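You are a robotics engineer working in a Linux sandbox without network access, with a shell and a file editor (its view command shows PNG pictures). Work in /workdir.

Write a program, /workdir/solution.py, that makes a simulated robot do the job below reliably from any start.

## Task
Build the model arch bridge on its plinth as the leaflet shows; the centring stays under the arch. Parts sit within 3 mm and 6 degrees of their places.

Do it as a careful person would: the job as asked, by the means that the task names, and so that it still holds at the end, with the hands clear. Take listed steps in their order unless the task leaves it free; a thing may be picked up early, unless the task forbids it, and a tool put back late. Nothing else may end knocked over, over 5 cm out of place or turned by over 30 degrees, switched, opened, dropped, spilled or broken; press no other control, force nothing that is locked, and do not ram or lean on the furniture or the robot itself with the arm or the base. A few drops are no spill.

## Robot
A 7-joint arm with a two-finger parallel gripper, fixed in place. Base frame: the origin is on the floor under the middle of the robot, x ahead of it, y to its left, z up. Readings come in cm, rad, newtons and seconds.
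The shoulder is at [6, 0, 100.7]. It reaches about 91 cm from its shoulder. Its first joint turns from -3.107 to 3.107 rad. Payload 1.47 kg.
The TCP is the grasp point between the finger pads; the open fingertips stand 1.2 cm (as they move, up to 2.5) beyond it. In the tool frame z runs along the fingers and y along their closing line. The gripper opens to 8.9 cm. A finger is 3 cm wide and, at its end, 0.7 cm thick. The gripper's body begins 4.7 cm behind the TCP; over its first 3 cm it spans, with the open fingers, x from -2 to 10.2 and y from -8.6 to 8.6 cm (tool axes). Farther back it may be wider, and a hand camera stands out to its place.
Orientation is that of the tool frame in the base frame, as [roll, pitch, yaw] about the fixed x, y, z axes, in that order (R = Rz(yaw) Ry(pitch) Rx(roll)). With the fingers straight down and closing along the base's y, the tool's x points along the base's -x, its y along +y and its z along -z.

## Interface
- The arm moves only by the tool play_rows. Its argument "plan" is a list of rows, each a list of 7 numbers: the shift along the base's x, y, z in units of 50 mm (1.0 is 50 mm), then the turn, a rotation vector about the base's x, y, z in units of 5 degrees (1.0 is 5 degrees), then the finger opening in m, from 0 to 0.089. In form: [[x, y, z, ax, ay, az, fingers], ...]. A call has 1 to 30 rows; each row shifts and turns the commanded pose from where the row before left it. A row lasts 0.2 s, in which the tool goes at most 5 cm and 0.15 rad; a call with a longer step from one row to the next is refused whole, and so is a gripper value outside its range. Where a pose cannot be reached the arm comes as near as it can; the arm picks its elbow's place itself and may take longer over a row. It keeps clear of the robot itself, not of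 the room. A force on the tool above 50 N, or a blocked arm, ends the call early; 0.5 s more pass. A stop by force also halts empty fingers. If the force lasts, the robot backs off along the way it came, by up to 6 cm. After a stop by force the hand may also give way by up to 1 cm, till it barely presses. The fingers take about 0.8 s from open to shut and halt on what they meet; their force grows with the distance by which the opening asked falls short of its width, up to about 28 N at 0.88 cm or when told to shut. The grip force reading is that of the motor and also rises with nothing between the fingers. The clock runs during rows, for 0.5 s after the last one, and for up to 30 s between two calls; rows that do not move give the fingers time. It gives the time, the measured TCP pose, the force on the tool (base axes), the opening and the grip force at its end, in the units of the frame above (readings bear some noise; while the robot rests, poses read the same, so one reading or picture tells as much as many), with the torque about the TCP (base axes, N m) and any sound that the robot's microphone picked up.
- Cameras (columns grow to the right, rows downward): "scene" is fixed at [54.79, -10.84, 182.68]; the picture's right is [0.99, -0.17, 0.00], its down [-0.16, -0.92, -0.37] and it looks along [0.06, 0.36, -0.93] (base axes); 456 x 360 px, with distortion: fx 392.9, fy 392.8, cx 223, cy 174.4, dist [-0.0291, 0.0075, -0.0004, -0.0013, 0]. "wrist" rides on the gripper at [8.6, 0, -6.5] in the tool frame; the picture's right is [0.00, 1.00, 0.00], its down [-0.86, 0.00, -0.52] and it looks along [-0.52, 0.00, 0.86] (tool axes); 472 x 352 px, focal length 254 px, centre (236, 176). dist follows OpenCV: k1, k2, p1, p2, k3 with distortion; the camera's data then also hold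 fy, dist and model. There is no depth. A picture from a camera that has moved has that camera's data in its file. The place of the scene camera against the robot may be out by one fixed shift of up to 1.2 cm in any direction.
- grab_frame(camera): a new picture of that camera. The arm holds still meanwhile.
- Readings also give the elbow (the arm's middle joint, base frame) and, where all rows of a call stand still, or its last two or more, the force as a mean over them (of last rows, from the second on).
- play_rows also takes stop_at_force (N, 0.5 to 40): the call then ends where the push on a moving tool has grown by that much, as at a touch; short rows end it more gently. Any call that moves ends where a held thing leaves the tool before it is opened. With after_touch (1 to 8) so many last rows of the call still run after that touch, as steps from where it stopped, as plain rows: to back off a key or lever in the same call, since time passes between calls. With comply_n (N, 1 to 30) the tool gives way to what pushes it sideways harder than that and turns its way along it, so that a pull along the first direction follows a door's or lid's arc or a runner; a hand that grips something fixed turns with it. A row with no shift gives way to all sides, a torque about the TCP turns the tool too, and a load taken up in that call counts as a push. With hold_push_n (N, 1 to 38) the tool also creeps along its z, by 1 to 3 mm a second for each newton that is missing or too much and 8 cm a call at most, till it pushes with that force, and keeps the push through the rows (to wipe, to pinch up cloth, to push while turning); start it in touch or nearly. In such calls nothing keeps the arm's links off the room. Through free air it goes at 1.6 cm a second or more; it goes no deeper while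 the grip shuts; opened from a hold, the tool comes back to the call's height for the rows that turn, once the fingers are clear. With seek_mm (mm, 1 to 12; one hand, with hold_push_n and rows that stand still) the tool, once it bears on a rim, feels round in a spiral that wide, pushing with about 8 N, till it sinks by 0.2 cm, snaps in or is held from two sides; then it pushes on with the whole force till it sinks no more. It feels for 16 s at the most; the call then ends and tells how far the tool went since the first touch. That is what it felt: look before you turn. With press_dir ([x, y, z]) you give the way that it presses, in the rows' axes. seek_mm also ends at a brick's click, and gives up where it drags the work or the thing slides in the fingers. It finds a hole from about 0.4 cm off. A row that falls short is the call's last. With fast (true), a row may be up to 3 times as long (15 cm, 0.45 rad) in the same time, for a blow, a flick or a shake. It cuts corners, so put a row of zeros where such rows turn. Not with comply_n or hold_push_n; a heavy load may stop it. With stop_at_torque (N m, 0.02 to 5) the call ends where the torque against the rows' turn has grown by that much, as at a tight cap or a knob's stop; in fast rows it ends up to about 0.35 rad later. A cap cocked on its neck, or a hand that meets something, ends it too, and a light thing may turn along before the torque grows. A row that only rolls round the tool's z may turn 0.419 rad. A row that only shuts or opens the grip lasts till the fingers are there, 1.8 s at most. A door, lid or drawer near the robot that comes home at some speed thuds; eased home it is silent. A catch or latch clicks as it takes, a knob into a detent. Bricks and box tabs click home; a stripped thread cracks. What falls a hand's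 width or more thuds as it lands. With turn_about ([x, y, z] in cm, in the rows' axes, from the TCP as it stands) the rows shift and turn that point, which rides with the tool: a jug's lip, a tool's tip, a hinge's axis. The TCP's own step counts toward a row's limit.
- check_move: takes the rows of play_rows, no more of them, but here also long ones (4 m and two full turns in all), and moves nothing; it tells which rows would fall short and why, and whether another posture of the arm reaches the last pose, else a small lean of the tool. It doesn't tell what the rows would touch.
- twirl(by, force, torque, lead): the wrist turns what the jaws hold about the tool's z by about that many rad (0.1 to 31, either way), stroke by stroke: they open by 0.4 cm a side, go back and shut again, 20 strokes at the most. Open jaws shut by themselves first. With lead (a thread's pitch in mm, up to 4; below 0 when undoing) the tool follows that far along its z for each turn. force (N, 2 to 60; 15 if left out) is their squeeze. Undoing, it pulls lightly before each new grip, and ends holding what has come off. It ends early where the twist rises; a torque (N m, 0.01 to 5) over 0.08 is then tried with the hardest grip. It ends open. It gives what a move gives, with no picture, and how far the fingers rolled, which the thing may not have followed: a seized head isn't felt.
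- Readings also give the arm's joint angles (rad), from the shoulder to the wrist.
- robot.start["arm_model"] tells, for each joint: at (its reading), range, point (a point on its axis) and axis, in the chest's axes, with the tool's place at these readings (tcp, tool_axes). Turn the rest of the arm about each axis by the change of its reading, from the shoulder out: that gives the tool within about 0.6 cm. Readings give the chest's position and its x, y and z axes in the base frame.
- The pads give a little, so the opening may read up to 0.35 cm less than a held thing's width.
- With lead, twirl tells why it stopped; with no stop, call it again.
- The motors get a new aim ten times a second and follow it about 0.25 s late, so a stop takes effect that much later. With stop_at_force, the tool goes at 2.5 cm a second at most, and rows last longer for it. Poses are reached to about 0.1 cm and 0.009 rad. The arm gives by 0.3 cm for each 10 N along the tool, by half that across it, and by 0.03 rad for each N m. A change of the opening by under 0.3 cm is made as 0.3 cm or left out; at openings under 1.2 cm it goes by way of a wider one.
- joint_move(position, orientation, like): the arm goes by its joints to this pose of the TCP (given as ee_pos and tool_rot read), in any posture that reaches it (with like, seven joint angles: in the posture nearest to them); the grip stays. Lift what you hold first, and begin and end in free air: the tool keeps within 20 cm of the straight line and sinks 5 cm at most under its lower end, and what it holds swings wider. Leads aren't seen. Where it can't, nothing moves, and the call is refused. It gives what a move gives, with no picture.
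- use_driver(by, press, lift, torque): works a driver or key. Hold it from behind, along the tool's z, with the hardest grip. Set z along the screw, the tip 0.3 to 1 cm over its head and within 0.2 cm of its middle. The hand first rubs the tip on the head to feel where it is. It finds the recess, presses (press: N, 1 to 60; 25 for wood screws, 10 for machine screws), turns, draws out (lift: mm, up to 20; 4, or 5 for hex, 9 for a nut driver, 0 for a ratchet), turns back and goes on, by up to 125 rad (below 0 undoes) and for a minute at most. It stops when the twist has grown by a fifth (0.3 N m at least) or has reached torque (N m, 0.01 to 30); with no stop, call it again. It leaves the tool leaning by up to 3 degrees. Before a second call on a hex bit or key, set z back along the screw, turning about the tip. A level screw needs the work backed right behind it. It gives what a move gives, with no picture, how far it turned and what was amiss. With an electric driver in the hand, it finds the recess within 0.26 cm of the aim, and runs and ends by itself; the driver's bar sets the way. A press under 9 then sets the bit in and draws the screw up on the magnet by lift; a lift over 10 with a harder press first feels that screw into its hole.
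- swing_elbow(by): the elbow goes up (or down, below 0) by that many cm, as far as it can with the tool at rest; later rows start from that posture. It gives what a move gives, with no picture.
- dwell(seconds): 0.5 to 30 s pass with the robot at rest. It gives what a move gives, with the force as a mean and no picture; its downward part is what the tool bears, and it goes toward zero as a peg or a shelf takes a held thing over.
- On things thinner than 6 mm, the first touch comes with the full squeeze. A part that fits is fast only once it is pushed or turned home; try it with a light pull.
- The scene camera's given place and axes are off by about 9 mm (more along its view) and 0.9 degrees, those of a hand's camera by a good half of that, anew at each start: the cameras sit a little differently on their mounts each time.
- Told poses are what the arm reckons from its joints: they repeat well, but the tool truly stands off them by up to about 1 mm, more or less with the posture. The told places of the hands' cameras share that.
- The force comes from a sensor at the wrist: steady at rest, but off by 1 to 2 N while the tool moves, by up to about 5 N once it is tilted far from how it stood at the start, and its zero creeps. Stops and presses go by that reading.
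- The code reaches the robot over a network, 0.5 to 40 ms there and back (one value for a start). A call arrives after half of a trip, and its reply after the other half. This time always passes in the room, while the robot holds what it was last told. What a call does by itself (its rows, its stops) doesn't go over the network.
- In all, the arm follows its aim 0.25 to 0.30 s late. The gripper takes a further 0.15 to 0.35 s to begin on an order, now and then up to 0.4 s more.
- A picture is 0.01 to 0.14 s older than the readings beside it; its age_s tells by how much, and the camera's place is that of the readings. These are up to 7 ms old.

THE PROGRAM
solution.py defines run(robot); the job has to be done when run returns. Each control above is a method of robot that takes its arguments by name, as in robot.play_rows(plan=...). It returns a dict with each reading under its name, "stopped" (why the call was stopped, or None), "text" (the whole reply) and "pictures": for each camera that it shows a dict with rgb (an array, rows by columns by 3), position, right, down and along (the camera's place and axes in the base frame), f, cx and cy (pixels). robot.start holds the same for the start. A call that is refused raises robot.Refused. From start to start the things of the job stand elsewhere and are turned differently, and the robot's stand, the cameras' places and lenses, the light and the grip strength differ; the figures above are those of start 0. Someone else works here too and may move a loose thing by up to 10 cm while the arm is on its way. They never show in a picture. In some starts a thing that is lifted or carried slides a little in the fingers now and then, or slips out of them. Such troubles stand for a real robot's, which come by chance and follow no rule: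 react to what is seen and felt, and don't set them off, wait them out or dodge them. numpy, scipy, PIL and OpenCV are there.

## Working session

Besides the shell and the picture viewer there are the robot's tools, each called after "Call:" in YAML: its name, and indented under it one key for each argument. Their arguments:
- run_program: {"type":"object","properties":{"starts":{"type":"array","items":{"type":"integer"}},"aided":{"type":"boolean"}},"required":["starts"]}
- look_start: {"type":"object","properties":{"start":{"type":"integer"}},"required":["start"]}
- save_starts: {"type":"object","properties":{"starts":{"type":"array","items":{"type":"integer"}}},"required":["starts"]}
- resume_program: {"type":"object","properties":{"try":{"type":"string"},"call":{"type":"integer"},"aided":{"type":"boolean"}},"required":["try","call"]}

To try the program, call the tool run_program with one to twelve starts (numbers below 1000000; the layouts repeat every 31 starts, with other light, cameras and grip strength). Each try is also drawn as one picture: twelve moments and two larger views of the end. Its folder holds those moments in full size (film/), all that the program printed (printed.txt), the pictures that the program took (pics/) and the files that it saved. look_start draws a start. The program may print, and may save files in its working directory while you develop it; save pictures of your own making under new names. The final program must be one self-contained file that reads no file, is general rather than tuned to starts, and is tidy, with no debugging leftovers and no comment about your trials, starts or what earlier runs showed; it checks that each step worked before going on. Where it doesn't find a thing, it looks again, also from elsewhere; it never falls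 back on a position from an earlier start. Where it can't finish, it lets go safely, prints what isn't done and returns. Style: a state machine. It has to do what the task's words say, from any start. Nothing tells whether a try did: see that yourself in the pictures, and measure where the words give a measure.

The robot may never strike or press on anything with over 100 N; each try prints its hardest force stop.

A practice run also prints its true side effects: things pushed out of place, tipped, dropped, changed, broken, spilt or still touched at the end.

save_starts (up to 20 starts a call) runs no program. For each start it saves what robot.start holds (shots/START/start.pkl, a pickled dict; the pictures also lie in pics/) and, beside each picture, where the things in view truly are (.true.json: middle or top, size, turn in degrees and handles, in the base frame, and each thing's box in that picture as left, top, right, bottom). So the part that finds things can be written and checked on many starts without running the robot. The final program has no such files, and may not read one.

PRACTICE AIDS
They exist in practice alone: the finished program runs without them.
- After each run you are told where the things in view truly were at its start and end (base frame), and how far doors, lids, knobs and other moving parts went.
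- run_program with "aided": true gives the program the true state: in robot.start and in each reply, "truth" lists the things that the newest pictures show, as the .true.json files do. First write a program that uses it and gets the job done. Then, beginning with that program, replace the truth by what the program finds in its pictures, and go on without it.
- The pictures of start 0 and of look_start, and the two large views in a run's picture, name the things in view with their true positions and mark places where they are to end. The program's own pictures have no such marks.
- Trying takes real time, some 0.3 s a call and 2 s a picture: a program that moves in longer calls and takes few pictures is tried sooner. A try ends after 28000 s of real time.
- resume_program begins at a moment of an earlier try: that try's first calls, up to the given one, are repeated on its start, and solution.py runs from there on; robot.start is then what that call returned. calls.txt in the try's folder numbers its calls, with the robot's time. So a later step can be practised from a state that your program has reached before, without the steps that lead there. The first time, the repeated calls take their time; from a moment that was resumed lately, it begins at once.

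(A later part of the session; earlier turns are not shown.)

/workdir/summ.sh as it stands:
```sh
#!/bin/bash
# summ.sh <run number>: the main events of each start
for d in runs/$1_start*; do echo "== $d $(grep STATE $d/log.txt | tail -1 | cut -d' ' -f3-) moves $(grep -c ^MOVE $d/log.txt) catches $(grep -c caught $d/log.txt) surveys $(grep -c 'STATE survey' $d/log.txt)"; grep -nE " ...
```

Call:
run_program:
  starts: [1,19,90,91,89,86,87,79,76,85,84,92]
  aided: true

```text
start 1: the program ran to its end; ended at 1900 s after 873 calls; force stops 0; side effects: none; picture: runs/015_start1/film.png
truly, at the start (base frame, cm): bridge pier middle [68.3, 19.9, 86.8], turned -90.0 degrees; bridge pier middle [68.4, -26.8, 86.8], turned -70.0 degrees; arch centring middle [58.0, 25.1, 84.7], turned -101.0 degrees; arch stone middle [45.5, 28.0, 82.9], turned -17.0 degrees; arch stone middle [50.2, 17.3, 82.9], turned -12.0 degrees; arch stone middle [55.8, -33.9, 82.9], turned 0.0 degrees; arch stone middle [62.1, -35.9, 82.3], turned 178.0 degrees; keystone middle [57.5, -21.2, 83.1], turned -74.0 degrees; roadway middle [48.0, -0.5, 82.4], turned -89.0 degrees; model board middle [58.0, -0.5, 80.7], turned -90.0 degrees; bridge plinth middle [61.0, -0.5, 82.3], turned -90.0 degrees
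truly, at the end (base frame, cm): bridge pier middle [61.1, 9.6, 88.0], turned 90.0 degrees; bridge pier middle [61.1, -10.5, 88.0], turned -91.0 degrees; arch centring middle [62.1, 21.5, 83.7], turned 0.0 degrees; arch stone middle [45.5, 28.0, 82.9], turned -17.0 degrees; arch stone middle [50.2, 17.3, 82.9], turned -12.0 degrees; arch stone middle [55.8, -33.9, 82.9], turned 0.0 degrees; arch stone middle [62.1, -36.0, 82.3], turned 178.0 degrees; keystone middle [62.2, -27.7, 83.1], turned -74.0 degrees; roadway middle [48.0, -0.5, 82.4], turned -89.0 degrees; bridge plinth middle [61.1, -0.4, 82.3], turned -90.0 degrees; model board middle [58.0, -0.5, 80.7], turned -90.0 degrees; bridge leaflet middle [83.0, -0.5, 93.3], turned -90.0 degrees; loan card middle [78.0, 40.0, 80.1], turned -180.0 degrees; rubber stamp middle [92.0, 41.0, 83.9], turned 90.0 degrees; ink pad middle [82.0, 53.0, 80.8], turned -90.0 degrees
truly, parts that move: label printer print key slides from 0 (shut) to 3 (open) mm: -0 at the start, -0 to -0 on the way, -0 at the end
line_up: the arm was stopped (the held thing left the tool; the commanded pose is now the measured one)
approach: a part is no longer where it was
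Traceback (most recent call last):
  File "solution.py", line 2019, in run
    try: job.run()
         ~~~~~~~^^
  File "solution.py", line 1657, in run
    state = state()
  File "solution.py", line 1698, in inspect
    views = [bench.look(x, y, 24, yaw, tilt, z) for yaw, tilt in ((-60, -15), (-20, 15))]
             ~~~~~~~~~~^^^^^^^^^^^^^^^^^^^^^^^^
  File "solution.py", line 1301, in look
    return self.arm.look(apply(self.site, (x, y, z)), distance, heading + yaw * DEG, tilt * DEG,
           ~~~~~~~~~~~~~^^^^^^^^^^^^^^^^^^^^^^^^^^^^^^^^^^^^^^^^^^^^^^^^^^^^^^^^^^^^^^^^^^^^^^^^
  File "solution.py", line 1117, in look
    self.travel(tools[k], obstacles)
    ~~~~~~~~~~~^^^^^^^^^^^^^^^^^^^^^
  File "solution.py", line 1079, in travel
    self.swing(angles)
    ~~~~~~~~~~^^^^^^^^
  File "solution.py", line 1085, in swing
    reply = self.robot.joint_move(
  File "solution.py", line 1998, in call
    if o.get('time_s',0)>1900: raise RuntimeError('dev time cap')
                               ^^^^^^^^^^^^^^^^^^^^^^^^^^^^^^^^^^
RuntimeError: dev time cap

start 19: the program ran to its end; ended at 682 s after 396 calls; force stops 0; side effects: none; picture: runs/015_start19/film.png
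truly, at the start (base frame, cm): bridge pier middle [48.5, 63.0, 82.2], turned -70.0 degrees; bridge pier middle [77.6, 15.5, 86.8], turned 51.0 degrees; arch centring middle [43.6, 43.4, 84.7], turned -136.0 degrees; arch stone middle [28.3, 40.3, 82.9], turned -51.0 degrees; arch stone middle [33.9, 36.3, 82.9], turned -79.0 degrees; arch stone middle [62.2, 8.2, 82.9], turned 34.0 degrees; arch stone middle [68.2, -2.3, 82.9], turned 146.0 degrees; keystone middle [73.8, 4.9, 83.1], turned -61.0 degrees; roadway middle [48.4, 19.4, 82.4], turned -44.0 degrees; bridge plinth middle [57.6, 28.6, 82.3], turned -45.0 degrees; model board middle [55.5, 26.5, 80.7], turned -45.0 degrees
truly, at the end (base frame, cm): bridge pier middle [64.7, 21.5, 88.0], turned -46.0 degrees; bridge pier middle [50.6, 35.8, 88.0], turned 134.0 degrees; arch centring middle [57.8, 28.6, 85.9], turned -46.0 degrees; arch stone middle [62.2, 24.0, 87.6], turned -46.0 degrees; arch stone middle [53.2, 33.2, 87.5], turned 134.0 degrees; arch stone middle [55.3, 31.2, 89.6], turned -46.0 degrees; arch stone middle [60.3, 26.1, 89.7], turned -46.0 degrees; keystone middle [57.7, 28.7, 90.6], turned 134.0 degrees; roadway middle [57.8, 28.6, 93.4], turned 135.0 degrees; model board middle [55.5, 26.5, 80.7], turned -45.0 degrees; bridge plinth middle [57.7, 28.6, 82.3], turned -46.0 degrees; bridge leaflet middle [73.2, 44.2, 93.3], turned -45.0 degrees
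truly, parts that move: label printer print key slides from 0 (shut) to 3 (open) mm: -0 at the start, -0 to -0 on the way, -0 at the end; label printer z key slides from 0 (shut) to 3 (open) mm: -0 at the start, -0 to -0 on the way, -0 at the end; label printer delete key slides from 0 (shut) to 3 (open) mm: -0 at the start, -0 to -0 on the way, -0 at the end; label printer r key slides from 0 (shut) to 3 (open) mm: -0 at the start, -0 to -0 on the way, -0 at the end
The bridge stands.

start 90: the program ran to its end; ended at 723 s after 419 calls; force stops 0; side effects: none; picture: runs/015_start90/film.png
truly, at the start (base frame, cm): bridge pier middle [46.4, 51.6, 86.8], turned -112.0 degrees; bridge pier middle [90.9, 11.0, 86.8], turned -97.0 degrees; arch centring middle [41.4, 40.0, 84.7], turned -42.0 degrees; arch stone middle [31.8, 36.8, 82.9], turned -51.0 degrees; arch stone middle [39.5, 28.8, 82.9], turned 25.0 degrees; arch stone middle [71.9, -4.3, 82.9], turned -45.0 degrees; arch stone middle [74.3, 6.7, 82.9], turned -144.0 degrees; keystone middle [78.8, -0.6, 83.1], turned -106.0 degrees; roadway middle [52.0, 15.9, 82.4], turned -44.0 degrees
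truly, at the end (base frame, cm): bridge pier middle [54.1, 32.2, 88.0], turned 135.0 degrees; bridge pier middle [68.3, 18.0, 88.0], turned -45.0 degrees; arch centring middle [61.2, 25.1, 85.9], turned -45.0 degrees; arch stone middle [56.6, 29.7, 87.5], turned 135.0 degrees; arch stone middle [58.7, 27.7, 89.6], turned -45.0 degrees; arch stone middle [65.8, 20.5, 87.5], turned -45.0 degrees; arch stone middle [63.8, 22.6, 89.7], turned 135.0 degrees; keystone middle [61.2, 25.2, 90.6], turned 135.0 degrees; roadway middle [61.2, 25.1, 93.4], turned 135.0 degrees; bridge plinth middle [61.2, 25.1, 82.3], turned -45.0 degrees; model board middle [59.0, 23.0, 80.7], turned -45.0 degrees; bridge leaflet middle [76.7, 40.6, 93.3], turned -45.0 degrees
truly, parts that move: label printer print key slides from 0 (shut) to 3 (open) mm: -0 at the start, -0 to -0 on the way, -0 at the end
line_up: the arm was stopped (the held thing left the tool; the commanded pose is now the measured one)
line_up: the arm was stopped (the held thing left the tool; the commanded pose is now the measured one)
The bridge stands.

start 91: the program ran to its end; ended at 796 s after 445 calls; force stops 0; side effects: none; picture: runs/015_start91/film.png
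truly, at the start (base frame, cm): bridge pier middle [53.8, 44.9, 86.8], turned 134.0 degrees; bridge pier middle [95.8, 12.6, 85.3], turned 161.0 degrees; arch centring middle [41.4, 40.0, 84.7], turned -42.0 degrees; arch stone middle [30.5, 36.8, 82.9], turned 114.0 degrees; arch stone middle [44.2, 45.9, 82.9], turned 140.0 degrees; arch stone middle [80.3, -2.3, 82.9], turned -32.0 degrees; arch stone middle [74.5, -11.6, 82.4], turned -129.0 degrees; keystone middle [69.9, 4.4, 83.1], turned -49.0 degrees; roadway middle [52.0, 15.9, 82.4], turned -44.0 degrees; model board middle [59.0, 23.0, 80.7], turned -45.0 degrees; bridge plinth middle [61.2, 25.1, 82.3], turned -45.0 degrees
truly, at the end (base frame, cm): bridge pier middle [68.3, 18.0, 88.0], turned -45.0 degrees; bridge pier middle [54.1, 32.2, 88.0], turned 135.0 degrees; arch centring middle [61.2, 25.1, 85.9], turned -45.0 degrees; arch stone middle [65.8, 20.5, 87.5], turned 135.0 degrees; arch stone middle [56.6, 29.6, 87.5], turned 135.0 degrees; arch stone middle [63.8, 22.6, 89.7], turned -45.0 degrees; arch stone middle [58.7, 27.6, 89.6], turned 135.0 degrees; keystone middle [61.2, 25.1, 90.6], turned 135.0 degrees; roadway middle [61.2, 25.1, 93.4], turned 135.0 degrees; model board middle [59.0, 23.0, 80.7], turned -45.0 degrees; bridge plinth middle [61.2, 25.1, 82.3], turned -45.0 degrees; bridge leaflet middle [76.7, 40.6, 93.3], turned -45.0 degrees
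take: the pier isn't seen in the fingers
line_up: the arm was stopped (the held thing left the tool; the commanded pose is now the measured one)
The bridge stands.

start 89: the program ran to its end; ended at 673 s after 384 calls; force stops 0; side effects: none; picture: runs/015_start89/film.png
truly, at the start (base frame, cm): bridge pier middle [32.0, 59.3, 86.8], turned -51.0 degrees; bridge pier middle [73.0, 14.4, 86.8], turned 178.0 degrees; arch centring middle [24.5, 51.7, 84.7], turned -44.0 degrees; arch stone middle [17.7, 43.8, 82.9], turned -51.0 degrees; arch stone middle [25.3, 36.9, 82.9], turned -73.0 degrees; arch stone middle [54.9, 9.5, 82.9], turned -173.0 degrees; arch stone middle [60.2, -1.3, 82.9], turned 147.0 degrees; keystone middle [68.0, 3.1, 82.5], turned -136.0 degrees; roadway middle [37.8, 23.0, 82.4], turned -44.0 degrees; bridge plinth middle [47.0, 32.2, 82.3], turned -45.0 degrees; model board middle [44.9, 30.1, 80.7], turned -45.0 degrees; bridge leaflet middle [62.6, 47.7, 93.3], turned -45.0 degrees
truly, at the end (base frame, cm): bridge pier middle [54.0, 25.0, 88.0], turned -45.0 degrees; bridge pier middle [39.8, 39.2, 88.0], turned 135.0 degrees; arch centring middle [47.0, 32.1, 85.9], turned 135.0 degrees; arch stone middle [49.5, 29.6, 89.7], turned -45.0 degrees; arch stone middle [42.5, 36.7, 87.5], turned 135.0 degrees; arch stone middle [51.6, 27.5, 87.6], turned -45.0 degrees; arch stone middle [44.5, 34.6, 89.6], turned 135.0 degrees; keystone middle [47.1, 32.1, 90.6], turned -46.0 degrees; roadway middle [46.9, 32.1, 93.4], turned 135.0 degrees; model board middle [44.9, 30.1, 80.7], turned -45.0 degrees; bridge plinth middle [46.9, 32.1, 82.3], turned -45.0 degrees; bridge leaflet middle [62.6, 47.7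, 93.3], turned -45.0 degrees
truly, parts that move: label printer print key slides from 0 (shut) to 3 (open) mm: -0 at the start, -0 to -0 on the way, -0 at the end
line_up: the arm was stopped (the held thing left the tool; the commanded pose is now the measured one)
The bridge stands.

start 86: the program ran to its end; ended at 754 s after 457 calls; force stops 0; side effects: none; picture: runs/015_start86/film.png
truly, at the start (base frame, cm): bridge pier middle [51.3, 50.5, 86.8], turned -168.0 degrees; bridge pier middle [85.5, 14.4, 86.8], turned 170.0 degrees; arch centring middle [44.9, 43.5, 84.7], turned -42.0 degrees; arch stone middle [37.3, 39.6, 82.9], turned -33.0 degrees; arch stone middle [41.4, 34.3, 82.9], turned -48.0 degrees; arch stone middle [75.0, 4.5, 82.9], turned -117.0 degrees; arch stone middle [76.4, -4.3, 82.9], turned 104.0 degrees; keystone middle [90.1, -0.1, 81.8], turned -55.0 degrees; roadway middle [55.5, 19.4, 82.4], turned -44.0 degrees
truly, at the end (base frame, cm): bridge pier middle [71.9, 21.6, 88.0], turned -45.0 degrees; bridge pier middle [57.6, 35.7, 88.0], turned 135.0 degrees; arch centring middle [64.8, 28.6, 85.9], turned -45.0 degrees; arch stone middle [69.3, 24.0, 87.5], turned -45.0 degrees; arch stone middle [67.3, 26.1, 89.6], turned -45.0 degrees; arch stone middle [62.3, 31.2, 89.6], turned -45.0 degrees; arch stone middle [60.2, 33.2, 87.5], turned -45.0 degrees; keystone middle [64.8, 28.7, 90.6], turned -45.0 degrees; roadway middle [64.8, 28.6, 93.4], turned 135.0 degrees; model board middle [62.6, 26.5, 80.7], turned -45.0 degrees; bridge plinth middle [64.8, 28.6, 82.3], turned -45.0 degrees; bridge leaflet middle [80.2, 44.2, 93.3], turned -45.0 degrees
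truly, parts that move: label printer print key slides from 0 (shut) to 3 (open) mm: -0 at the start, -0 to -0 on the way, -0 at the end
approach: a part is no longer where it was
The bridge stands.

start 87: the program ran to its end; ended at 663 s after 404 calls; force stops 0; side effects: none; picture: runs/015_start87/film.png
truly, at the start (base frame, cm): bridge pier middle [43.3, 36.4, 86.8], turned 48.0 degrees; bridge pier middle [87.3, 6.2, 85.3], turned -53.0 degrees; arch centring middle [37.8, 29.3, 84.7], turned -42.0 degrees; arch stone middle [30.3, 23.1, 82.9], turned 13.0 degrees; arch stone middle [35.3, 16.3, 82.9], turned 134.0 degrees; arch stone middle [69.2, -1.9, 82.9], turned -44.0 degrees; arch stone middle [82.5, -12.9, 81.8], turned -50.0 degrees; keystone middle [69.1, -18.5, 83.1], turned -132.0 degrees; roadway middle [48.4, 5.3, 82.4], turned -44.0 degrees; bridge plinth middle [57.6, 14.5, 82.3], turned -45.0 degrees; model board middle [55.5, 12.4, 80.7], turned -45.0 degrees
truly, at the end (base frame, cm): bridge pier middle [50.6, 21.7, 88.0], turned 135.0 degrees; bridge pier middle [64.8, 7.5, 88.0], turned -45.0 degrees; arch centring middle [57.7, 14.6, 85.9], turned -45.0 degrees; arch stone middle [60.2, 12.0, 89.7], turned -45.0 degrees; arch stone middle [62.2, 10.0, 87.5], turned 135.0 degrees; arch stone middle [55.2, 17.1, 89.6], turned -45.0 degrees; arch stone middle [53.1, 19.2, 87.5], turned 135.0 degrees; keystone middle [57.7, 14.6, 90.6], turned 135.0 degrees; roadway middle [57.6, 14.6, 93.4], turned 135.0 degrees; model board middle [55.5, 12.4, 80.7], turned -45.0 degrees; bridge plinth middle [57.7, 14.6, 82.3], turned -45.0 degrees; bridge leaflet middle [73.2, 30.0, 93.3], turned -45.0 degrees
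truly, parts that move: label printer print key slides from 0 (shut) to 3 (open) mm: -0 at the start, -0 to -0 on the way, -0 at the end
approach: a part is no longer where it was
The bridge stands.

start 79: the program ran to its end; ended at 598 s after 355 calls; force stops 0; side effects: none; picture: runs/015_start79/film.png
truly, at the start (base frame, cm): bridge pier middle [45.6, 48.4, 86.8], turned 135.0 degrees; bridge pier middle [88.2, 6.9, 86.8], turned 105.0 degrees; arch centring middle [48.9, 41.2, 84.7], turned -131.0 degrees; arch stone middle [32.1, 32.0, 82.9], turned 84.0 degrees; arch stone middle [38.0, 27.4, 82.9], turned 177.0 degrees; arch stone middle [64.3, 3.0, 82.9], turned -62.0 degrees; arch stone middle [72.6, 1.2, 82.9], turned -15.0 degrees; keystone middle [75.2, 9.5, 83.1], turned 148.0 degrees; roadway middle [52.0, 15.9, 82.4], turned -44.0 degrees; model board middle [59.0, 23.0, 80.7], turned -45.0 degrees; bridge plinth middle [61.2, 25.1, 82.3], turned -45.0 degrees
truly, at the end (base frame, cm): bridge pier middle [68.1, 17.9, 88.0], turned -45.0 degrees; bridge pier middle [54.0, 32.2, 88.0], turned 134.0 degrees; arch centring middle [61.1, 25.1, 85.9], turned -46.0 degrees; arch stone middle [65.7, 20.5, 87.5], turned 135.0 degrees; arch stone middle [63.6, 22.5, 89.6], turned 135.0 degrees; arch stone middle [58.6, 27.7, 89.7], turned 134.0 degrees; arch stone middle [56.6, 29.7, 87.5], turned 134.0 degrees; keystone middle [61.1, 25.2, 90.6], turned -45.0 degrees; roadway middle [61.1, 25.1, 93.4], turned -45.0 degrees; model board middle [59.0, 23.0, 80.7], turned -45.0 degrees; bridge plinth middle [61.1, 25.0, 82.3], turned -46.0 degrees; bridge leaflet middle [76.7, 40.6, 93.3], turned -45.0 degrees
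truly, parts that move: label printer print key slides from 0 (shut) to 3 (open) mm: -0 at the start, -0 to -0 on the way, -0 at the end
The bridge stands.

start 76: the program ran to its end; ended at 1901 s after 917 calls; force stops 0; side effects: none; picture: runs/015_start76/film.png
truly, at the start (base frame, cm): bridge pier middle [45.9, 49.9, 86.8], turned -98.0 degrees; bridge pier middle [79.6, 17.1, 86.8], turned 144.0 degrees; arch centring middle [37.8, 43.5, 84.7], turned -42.0 degrees; arch stone middle [28.3, 40.3, 82.9], turned -51.0 degrees; arch stone middle [36.1, 32.6, 82.9], turned 117.0 degrees; arch stone middle [64.1, 8.1, 82.9], turned 104.0 degrees; arch stone middle [59.4, 3.5, 82.9], turned 48.0 degrees; keystone middle [74.1, 10.2, 83.1], turned 45.0 degrees; roadway middle [48.4, 19.4, 82.4], turned -44.0 degrees; loan card middle [41.0, 69.3, 80.1], turned -135.0 degrees; bridge plinth middle [57.6, 28.6, 82.3], turned -45.0 degrees; model board middle [55.5, 26.5, 80.7], turned -45.0 degrees
truly, at the end (base frame, cm): bridge pier middle [64.7, 21.5, 88.0], turned -45.0 degrees; bridge pier middle [50.6, 35.8, 88.0], turned 135.0 degrees; arch centring middle [40.0, 44.9, 83.7], turned 45.0 degrees; arch stone middle [28.3, 40.3, 82.9], turned -51.0 degrees; arch stone middle [36.1, 32.6, 82.9], turned 117.0 degrees; arch stone middle [64.1, 8.1, 82.9], turned 104.0 degrees; arch stone middle [59.4, 3.5, 82.9], turned 48.0 degrees; keystone middle [74.1, 10.2, 83.1], turned 45.0 degrees; roadway middle [48.4, 19.3, 82.4], turned -44.0 degrees; loan card middle [41.0, 69.3, 80.1], turned -135.0 degrees; bridge plinth middle [57.6, 28.6, 82.3], turned -45.0 degrees; model board middle [55.5, 26.5, 80.7], turned -45.0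 degrees; bridge leaflet middle [73.4, 44.8, 93.3], turned -46.0 degrees; ink pad middle [34.6, 81.3, 80.8], turned -45.0 degrees; rubber stamp middle [50.2, 79.9, 83.9], turned 135.0 degrees
truly, parts that move: label printer print key slides from 0 (shut) to 3 (open) mm: -0 at the start, -0 to -0 on the way, -0 at the end
line_up: the arm was stopped (the held thing left the tool; the commanded pose is now the measured one)
put_aside: the arm was stopped (the held thing left the tool; the commanded pose is now the measured one)
Traceback (most recent call last):
  File "solution.py", line 2019, in run
    try: job.run()
         ~~~~~~~^^
  File "solution.py", line 1657, in run
    state = state()
  File "solution.py", line 1721, in approach
    arm.set_fingers(move.opening)
    ~~~~~~~~~~~~~~~^^^^^^^^^^^^^^
  File "solution.py", line 977, in set_fingers
    self.note(self.robot.play_rows(plan=plan + plan[-1:]), self.aim)
              ~~~~~~~~~~~~~~~~~~~~^^^^^^^^^^^^^^^^^^^^^^^
  File "solution.py", line 1998, in call
    if o.get('time_s',0)>1900: raise RuntimeError('dev time cap')
                               ^^^^^^^^^^^^^^^^^^^^^^^^^^^^^^^^^^
RuntimeError: dev time cap

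start 85: the program ran to its end; ended at 646 s after 377 calls; force stops 0; side effects: none; picture: runs/015_start85/film.png
truly, at the start (base frame, cm): bridge pier middle [29.6, 55.8, 86.8], turned 25.0 degrees; bridge pier middle [74.7, 21.7, 86.8], turned -128.0 degrees; arch centring middle [23.7, 50.6, 84.7], turned -42.0 degrees; arch stone middle [14.8, 49.3, 82.9], turned 74.0 degrees; arch stone middle [23.1, 42.7, 82.9], turned 43.0 degrees; arch stone middle [55.1, 15.9, 82.9], turned 175.0 degrees; arch stone middle [65.8, 11.2, 82.9], turned -160.0 degrees; keystone middle [63.3, 19.3, 83.1], turned 173.0 degrees; roadway middle [34.3, 26.5, 82.4], turned -44.0 degrees; bridge plinth middle [43.5, 35.7, 82.3], turned -45.0 degrees; model board middle [41.4, 33.6, 80.7], turned -45.0 degrees; bridge leaflet middle [59.0, 51.2, 93.3], turned -45.0 degrees
truly, at the end (base frame, cm): bridge pier middle [36.4, 42.9, 88.0], turned 135.0 degrees; bridge pier middle [50.6, 28.6, 88.0], turned -45.0 degrees; arch centring middle [43.6, 35.8, 85.9], turned 135.0 degrees; arch stone middle [46.1, 33.4, 89.6], turned 135.0 degrees; arch stone middle [41.1, 38.4, 89.7], turned -45.0 degrees; arch stone middle [48.1, 31.3, 87.5], turned -45.0 degrees; arch stone middle [39.0, 40.4, 87.5], turned -45.0 degrees; keystone middle [43.6, 35.8, 90.6], turned 135.0 degrees; roadway middle [43.5, 35.8, 93.4], turned -45.0 degrees; model board middle [41.4, 33.6, 80.7], turned -45.0 degrees; bridge plinth middle [43.5, 35.8, 82.3], turned -45.0 degrees; bridge leaflet middle [59.0, 51.2, 93.3], turned -45.0 degrees
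truly, parts that move: label printer print key slides from 0 (shut) to 3 (open) mm: -0 at the start, -0 to -0 on the way, -0 at the end
The bridge stands.

start 84: the program ran to its end; ended at 736 s after 423 calls; force stops 0; side effects: none; picture: runs/015_start84/film.png
truly, at the start (base frame, cm): bridge pier middle [40.3, 60.7, 86.8], turned 14.0 degrees; bridge pier middle [78.5, 22.6, 86.8], turned 92.0 degrees; arch centring middle [37.8, 50.6, 84.7], turned -42.0 degrees; arch stone middle [26.5, 43.9, 82.9], turned 48.0 degrees; arch stone middle [36.4, 40.8, 82.9], turned 86.0 degrees; arch stone middle [76.2, 10.3, 82.9], turned -175.0 degrees; arch stone middle [65.1, 10.8, 82.9], turned -44.0 degrees; keystone middle [67.7, 2.9, 83.1], turned -142.0 degrees; roadway middle [48.4, 26.5, 82.4], turned -44.0 degrees; model board middle [55.5, 33.6, 80.7], turned -45.0 degrees; bridge plinth middle [57.6, 35.7, 82.3], turned -45.0 degrees
truly, at the end (base frame, cm): bridge pier middle [64.8, 28.6, 88.0], turned -45.0 degrees; bridge pier middle [50.6, 42.8, 88.0], turned 135.0 degrees; arch centring middle [57.7, 35.7, 85.9], turned 135.0 degrees; arch stone middle [53.1, 40.4, 87.6], turned -45.0 degrees; arch stone middle [62.3, 31.2, 87.5], turned 135.0 degrees; arch stone middle [60.2, 33.2, 89.7], turned 135.0 degrees; arch stone middle [55.1, 38.3, 89.6], turned -45.0 degrees; keystone middle [57.6, 35.8, 90.6], turned -45.0 degrees; roadway middle [57.8, 35.7, 93.4], turned 135.0 degrees; model board middle [55.5, 33.6, 80.7], turned -45.0 degrees; bridge plinth middle [57.6, 35.7, 82.3], turned -45.0 degrees; bridge leaflet middle [73.9, 52.1, 93.3], turned -48.0 degrees
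truly, parts that move: label printer print key slides from 0 (shut) to 3 (open) mm: -0 at the start, -0 to -0 on the way, -0 at the end
The bridge stands.

start 92: the program ran to its end; ended at 599 s after 350 calls; force stops 0; side effects: none; picture: runs/015_start92/film.png
truly, at the start (base frame, cm): bridge pier middle [37.3, 49.6, 86.8], turned 135.0 degrees; bridge pier middle [70.8, 20.9, 86.8], turned -44.0 degrees; arch centring middle [30.8, 43.5, 84.7], turned -42.0 degrees; arch stone middle [18.9, 37.8, 82.9], turned -125.0 degrees; arch stone middle [29.1, 34.6, 82.9], turned -153.0 degrees; arch stone middle [56.2, 5.3, 82.9], turned -42.0 degrees; arch stone middle [65.6, -2.5, 82.9], turned 82.0 degrees; keystone middle [67.5, 6.2, 83.1], turned -120.0 degrees; roadway middle [41.4, 19.4, 82.4], turned -44.0 degrees; loan card middle [33.9, 69.3, 80.1], turned -135.0 degrees
truly, at the end (base frame, cm): bridge pier middle [57.5, 21.4, 88.0], turned -46.0 degrees; bridge pier middle [43.4, 35.7, 88.0], turned 134.0 degrees; arch centring middle [50.5, 28.6, 85.9], turned 135.0 degrees; arch stone middle [53.0, 26.0, 89.7], turned 135.0 degrees; arch stone middle [48.0, 31.2, 89.6], turned 135.0 degrees; arch stone middle [46.0, 33.2, 87.5], turned -46.0 degrees; arch stone middle [55.0, 23.9, 87.5], turned -46.0 degrees; keystone middle [50.5, 28.6, 90.6], turned 134.0 degrees; roadway middle [50.4, 28.6, 93.4], turned -45.0 degrees; model board middle [48.4, 26.5, 80.7], turned -45.0 degrees; bridge plinth middle [50.5, 28.6, 82.3], turned -46.0 degrees; bridge leaflet middle [66.1, 44.2, 93.3], turned -45.0 degrees
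The bridge stands.
```

```bash
cd /workdir && ./summ.sh 015 6; grep MOVE runs/015_start1/log.txt | head -8 | cut -c1-270; grep "best spot" runs/015_start1/log.txt | head; grep MOVE runs/015_start76/log.txt | head -8 | cut -c1-270;  grep "best spot" runs/015_start76/log.txt | head
```

```text
== runs/015_start1 1896.000 [real 3509 cpu 568 call 871] moves 34 catches 0 surveys 1
166:   call 127 joint_move the held thing left the tool; the commanded pose is now the  None []
168:TROUBLE the arm was stopped (the held thing left the tool; the commanded pose is now the measured one)
814:TROUBLE a part is no longer where it was
1348:    if o.get('time_s',0)>1900: raise RuntimeError('dev time cap')
1350:RuntimeError: dev time cap
1351:JUDGE worst 283.5
== runs/015_start19 672.400 [real 1544 cpu 142 call 386] moves 10 catches 1 surveys 1
517:JUDGE worst 1.6
== runs/015_start76 1890.000 [real 3447 cpu 484 call 916] moves 38 catches 0 surveys 1
162:   call 128 joint_move the held thing left the tool; the commanded pose is now the  None []
164:TROUBLE the arm was stopped (the held thing left the tool; the commanded pose is now the measured one)
432:   call 293 joint_move the held thing left the tool; the commanded pose is now the  None []
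434:TROUBLE the arm was stopped (the held thing left the tool; the commanded pose is now the measured one)
1411:    if o.get('time_s',0)>1900: raise RuntimeError('dev time cap')
1413:RuntimeError: dev time cap
== runs/015_start79 589.000 [real 1300 cpu 128 call 346] moves 9 catches 0 surveys 1
465:JUDGE worst 2.1
== runs/015_start84 725.900 [real 1573 cpu 141 call 414] moves 11 catches 0 surveys 1
547:JUDGE worst 2.1
== runs/015_start85 633.300 [real 1437 cpu 135 call 367] moves 9 catches 1 surveys 1
496:JUDGE worst 1.5
== runs/015_start86 744.700 [real 1629 cpu 141 call 444] moves 11 catches 4 surveys 1
369:TROUBLE a part is no longer where it was
587:JUDGE worst 1.3
== runs/015_start87 653.000 [real 1528 cpu 148 call 381] moves 10 catches 1 surveys 1
412:TROUBLE a part is no longer where it was
519:JUDGE worst 1.1
== runs/015_start89 660.800 [real 1479 cpu 150 call 374] moves 10 catches 0 surveys 1
61:   call 49 joint_move the held thing left the tool; the commanded pose is now the  None []
63:TROUBLE the arm was stopped (the held thing left the tool; the commanded pose is now the measured one)
517:JUDGE worst 2.1
== runs/015_start90 714.100 [real 1508 cpu 150 call 408] moves 11 catches 0 surveys 1
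108:   call 89 joint_move the held thing left the tool; the commanded pose is now the  None []
110:TROUBLE the arm was stopped (the held thing left the tool; the commanded pose is now the measured one)
302:   call 232 joint_move the held thing left the tool; the commanded pose is now the  None ['heard: thud']
304:TROUBLE the arm was stopped (the held thing left the tool; the commanded pose is now the measured one)
560:JUDGE worst 1.1
== runs/015_start91 786.600 [real 1687 cpu 188 call 436] moves 12 catches 0 surveys 1
107:TROUBLE the pier isn't seen in the fingers
263:   call 203 joint_move the held thing left the tool; the commanded pose is now the  None ['heard: thud']
265:TROUBLE the arm was stopped (the held thing left the tool; the commanded pose is now the measured one)
587:JUDGE worst 1.1
== runs/015_start92 589.800 [real 1385 cpu 135 call 341] moves 9 catches 0 surveys 1
462:JUDGE worst 1.8
MOVE pier mid[-20.44   7.22   5.33] rpy[0.5 0.2 0.4] err[0.16 0.15 0.32] -> left pier kind 18 open 6.2 | z[-0.    0.01 -1.  ] x[-1. -0.  0.] tcp[-19.8   7.2   9.5] | z[-0. -0. -1.] x[ 1. -0. -0.] tcp[-10.6   0.   10.6]
MOVE pier mid[26.36  7.44  5.39] rpy[-0.1 -0.4 19.6] err[0.24 0.05 0.24] -> right pier kind 18 open 6.2 | z[ 0.01 -0.   -1.  ] x[-0.9 -0.3 -0. ] tcp[26.9  7.6  7.1] | z[ 0.  0. -1.] x[-1.  0. -0.] tcp[10.6 -0.   8.2]
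MOVE centring mid[-25.68  -3.11   3.14] rpy[ -0.2   0.  168.9] err[0.14 0.21 0.19] -> centring kind 54 open 6.2 | z[ 0.  0. -1.] x[-1.   0.2 -0. ] tcp[-25.7  -3.1   4.9] | z[ 0.  0. -1.] x[ 1. -0.  0.] tcp[-0.   0.1  6.1]
MOVE centring mid[-24.68   3.04   2.19] rpy[ 90.2   0.1 171.2] err[0.09 0.11 0.27] -> centring mid[-26.   -3.    2.2] rpy[90. -0. 90.] err[-5.95  1.43  0.25] kind 118 open 8.1 | z[ 0. -0. -1.] x[-1.   0.2 -0. ] tcp[-24.7   3.    3.6] | z[ 0. -0. -1.] x[ 0.  1. -0.] tcp[
MOVE centring mid[-25.99  -3.03   2.21] rpy[90.7 -0.1 89.8] err[0.12 0.12 0.26] -> centring mid[-26.   -3.    2.2] rpy[  90.   -0. -120.] err[0.15 0.13 0.25] kind 118 open 8.1 | z[-0.01  0.   -1.  ] x[0. 1. 0.] tcp[-26.   -3.    3.6] | z[-0.  0. -1.] x[-0.5 -0.9 -0. ] t
MOVE centring mid[-25.95  -2.94   2.16] rpy[  89.7   -0.1 -119.8] err[0.11 0.08 0.22] -> centring mid[-26.   -3.    2.2] rpy[  90.   -0. -150.] err[0.05 0.13 0.25] kind 154 open 8.1 | z[-0.01  0.   -1.  ] x[ 0.5  0.9 -0. ] tcp[-25.9  -2.9   3.6] | z[ 0.  0. -1.] x[0.9 0
MOVE centring mid[-26.    -2.99   2.18] rpy[  89.8   -0.4 -149.5] err[0.06 0.13 0.23] -> centring mid[-26.   -3.    2.2] rpy[ 90.  -0. -90.] err[0.05 0.13 0.25] kind 154 open 8.1 | z[-0.01 -0.   -1.  ] x[ 0.9  0.5 -0. ] tcp[-26.   -3.    3.6] | z[-0.  0. -1.] x[0. 1. 0.
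MOVE centring mid[-25.95  -3.01   2.16] rpy[ 89.6   0.2 -90. ] err[0.14 0.08 0.21] -> centring mid[-22.    1.    2.2] rpy[ 90.   0. 120.] err[ 4.15 -3.88  0.26] kind 118 open 8.1 | z[-0.01  0.   -1.  ] x[ 0. -1. -0.] tcp[-25.9  -3.    3.6] | z[ 0. -0. -1.] x[-0.5  0.9 -
best spot 1.419 40.000 146 50
best spot 1.419 40.000 146 418
best spot 1.429 40.000 146 63
best spot 1.429 40.000 146 431
best spot 1.488 40.000 146 68
best spot 1.488 40.000 146 436
best spot 1.514 40.000 146 68
best spot 1.514 40.000 146 436
best spot 1.616 40.000 146 63
best spot 1.616 40.000 146 431
MOVE pier mid[-23.29   6.68   5.38] rpy[  0.3   0.3 -52.3] err[ 0.07 -0.1   0.06] -> right pier kind 18 open 6.2 | z[ 0.    0.01 -1.  ] x[-0.6  0.8  0. ] tcp[-22.9   6.2   9.5] | z[ 0. -0. -1.] x[-1.  0. -0.] tcp[10.6 -0.  10.6]
MOVE pier mid[23.68  7.44  5.39] rpy[  -0.3    0.1 -170.9] err[ 0.1  -0.01  0.08] -> left pier kind 56 open 6.2 | z[ 0.34  0.06 -0.94] x[-0.9 -0.1 -0.3] tcp[22.9  7.3  7.6] | z[ 0.34 -0.   -0.94] x[-0.9  0.  -0.3] tcp[-10.8   0.    8.7]
MOVE centring mid[-24.49  -3.52   3.23] rpy[  -0.7   -0.3 -176.9] err[ 0.1  -0.05  0.05] -> centring kind 18 open 6.2 | z[-0.01  0.01 -1.  ] x[ 1.   0.1 -0. ] tcp[-24.5  -3.5   5. ] | z[-0. -0. -1.] x[ 1. -0. -0.] tcp[ 0.  -0.   6.1]
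MOVE centring mid[-3.65 -6.66  3.4 ] rpy[-63.5  -0.1  -3.1] err[ 0.01 -0.03  0.04] -> centring mid[-24.   -1.    2.2] rpy[ -90.   -0. -120.] err[-10.37  18.37  -1.19] kind 136 open 8.1 | z[ 0.03  0.45 -0.89] x[ 1.  -0.1  0. ] tcp[-3.7 -7.8  5.7] | z[ 0. -0. -1.] x[-0.5 
MOVE centring mid[-24.    -0.92   2.2 ] rpy[ -90.5    0.2 -120. ] err[0.09 0.03 0.01] -> centring mid[-24.   -1.    2.2] rpy[-90.   0. -60.] err[ 0.03 -0.03  0.01] kind 100 open 8.1 | z[-0.01  0.01 -1.  ] x[0.5 0.9 0. ] tcp[-24.   -0.9   3.6] | z[ 0.  0. -1.] x[-0.5  0.
MOVE centring mid[-23.95  -0.98   2.23] rpy[-90.3   0.4 -60.7] err[ 0.09 -0.05  0.04] -> centring mid[-24.    5.    2.2] rpy[-90.   0. -30.] err[ 4.28  4.21 -0.01] kind 100 open 8.1 | z[-0.01  0.   -1.  ] x[-0.5  0.9  0. ] tcp[-23.9  -1.    3.6] | z[ 0.  0. -1.] x[-0.9 
MOVE centring mid[-23.96   5.01   2.27] rpy[-89.8   0.1 -30.2] err[ 0.02 -0.01  0.06] -> centring mid[-24.   -1.    2.2] rpy[-90.   0. -90.] err[-4.27 -4.23  0.01] kind 100 open 8.1 | z[-0.  0. -1.] x[-0.9  0.5  0. ] tcp[-24.    5.    3.7] | z[ 0. -0. -1.] x[-0.  1.  0.
MOVE centring mid[-23.99  -0.97   2.22] rpy[-90.4   0.2 -90. ] err[ 0.06 -0.01  0.03] -> centring mid[-24.   -1.    2.2] rpy[ -90.   -0. -150.] err[ 0.03 -0.03  0.01] kind 100 open 8.1 | z[-0.01  0.   -1.  ] x[-0.  1.  0.] tcp[-24.   -1.    3.6] | z[ 0. -0. -1.] x[0.9 0
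best spot 4.081 40.000 122 44
best spot 4.081 40.000 122 412
best spot 1.405 40.000 122 63
best spot 1.405 40.000 122 431
best spot 1.472 40.000 122 62
best spot 1.472 40.000 122 430
best spot 1.541 40.000 122 48
best spot 1.541 40.000 122 416
best spot 1.543 40.000 122 65
best spot 1.543 40.000 122 433
```

```bash
cd /workdir && for s in 1 90 91 89 76; do echo "== $s"; grep -B9 "TROUBLE the arm was stopped" runs/015_start$s/log.txt | grep -v "refit\|picture" | cut -c1-200; done; grep -c "left the tool" runs/01[0-3]*/log.txt | grep -v ":0"
```

```text
== 1
STATE take 229.600 [real 664 cpu 76 call 122]
  width 4.400 28.300 [-0.1  0.3  0.2]
  held [1.02] [ 0.003 -0.004  0.117  0.001 -0.005  0.006]
STATE line_up 233.700 [real 675 cpu 76 call 126]
  access [0.01] [6.2]
  route 5
   call 127 joint_move the held thing left the tool; the commanded pose is now the  None []
  not arrived the held thing left the tool; the commanded pose is now the measured one [ 0.07   0.005 -0.03   0.001 -0.002  0.001]
TROUBLE the arm was stopped (the held thing left the tool; the commanded pose is now the measured one)
== 90
STATE take 160.900 [real 455 cpu 60 call 84]
  width 4.090 27.500 [ 0.4 -0.4  1.2]
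  held [1.0] [ 0.022 -0.026  0.013 -0.003  0.     0.001]
STATE line_up 165.900 [real 466 cpu 60 call 88]
  access [0.923] [5.89]
  route 2
   call 89 joint_move the held thing left the tool; the commanded pose is now the  None []
  not arrived the held thing left the tool; the commanded pose is now the measured one [-4.337  1.655 -0.422  0.02   0.022  0.124]
TROUBLE the arm was stopped (the held thing left the tool; the commanded pose is now the measured one)
--
  width 4.410 28.300 [-0.1 -0.2 -0.3]
  held [1.0] [-0.081  0.     0.     0.     0.001 -0.006]
STATE line_up 410.600 [real 916 cpu 103 call 229]
  access [1.515] [6.21]
  route 3
  refused 3 [ 0.754  0.056  0.244  2.323  2.367 -0.408  1.23 ] [ 0.511 -0.19   0.228  2.542  2.182  0.098  0.473]
   call 232 joint_move the held thing left the tool; the commanded pose is now the  None ['heard: thud']
  not arrived the held thing left the tool; the commanded pose is now the measured one [-0.008 -0.029 -0.058 -0.001 -0.003  0.002]
TROUBLE the arm was stopped (the held thing left the tool; the commanded pose is now the measured one)
== 91
STATE take 384.200 [real 932 cpu 116 call 198]
  width 4.400 27.800 [0.4 0.5 1. ]
  held [0.96] [ 0.084 -0.041  0.104 -0.002  0.01  -0.002]
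STATE line_up 388.400 [real 942 cpu 116 call 202]
  access [1.566] [6.2]
  route 4
   call 203 joint_move the held thing left the tool; the commanded pose is now the  None ['heard: thud']
  not arrived the held thing left the tool; the commanded pose is now the measured one [ 0.25  -0.337  0.368  0.001 -0.021 -0.058]
TROUBLE the arm was stopped (the held thing left the tool; the commanded pose is now the measured one)
== 89
  part pier mid[-29.87   8.66   5.52] rpy[-0.1 -0.5 -6.3] err[-0.12  0.05  0.14] 0.931
STATE take 103.400 [real 379 cpu 54 call 44]
  width 4.400 28.200 [ 0.2 -0.5  0.1]
  held [0.96] [-0.006  0.04  -0.067 -0.003  0.007  0.002]
STATE line_up 107.300 [real 386 cpu 54 call 48]
  access [0.029] [6.2]
   call 49 joint_move the held thing left the tool; the commanded pose is now the  None []
  not arrived the held thing left the tool; the commanded pose is now the measured one [  7.981 -24.899  -0.526   0.014   0.015   0.057]
TROUBLE the arm was stopped (the held thing left the tool; the commanded pose is now the measured one)
== 76
STATE take 229.800 [real 637 cpu 73 call 122]
  width 4.410 27.800 [0.4 0.5 0.9]
  held [1.03] [-0.089 -0.019 -0.036 -0.001 -0.009 -0.001]
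STATE line_up 234.100 [real 647 cpu 73 call 126]
  access [0.023] [6.21]
  route 3
   call 128 joint_move the held thing left the tool; the commanded pose is now the  None []
  not arrived the held thing left the tool; the commanded pose is now the measured one [-0.044  0.057 -0.039 -0.005 -0.003 -0.004]
TROUBLE the arm was stopped (the held thing left the tool; the commanded pose is now the measured one)
--
  part centring mid[-24.01  -0.97   2.21] rpy[-89.9  -0.1  59.8] err[0.04 0.01 0.02] 0.944
STATE take 575.000 [real 1287 cpu 162 call 288]
  width 6.370 27.500 [-0.2  0.   0.8]
  held [0.97] [-0.024  0.005  0.018  0.012  0.001 -0.001]
STATE put_aside 579.100 [real 1298 cpu 162 call 292]
  access [0.427] [8.17]
   call 293 joint_move the held thing left the tool; the commanded pose is now the  None []
  not arrived the held thing left the tool; the commanded pose is now the measured one [ 0.068 -0.251 -0.667 -0.005  0.009 -0.002]
TROUBLE the arm was stopped (the held thing left the tool; the commanded pose is now the measured one)
runs/010_start21/log.txt:2
runs/011_start0/log.txt:3
runs/012_start0/log.txt:3
runs/012_start21/log.txt:2
```

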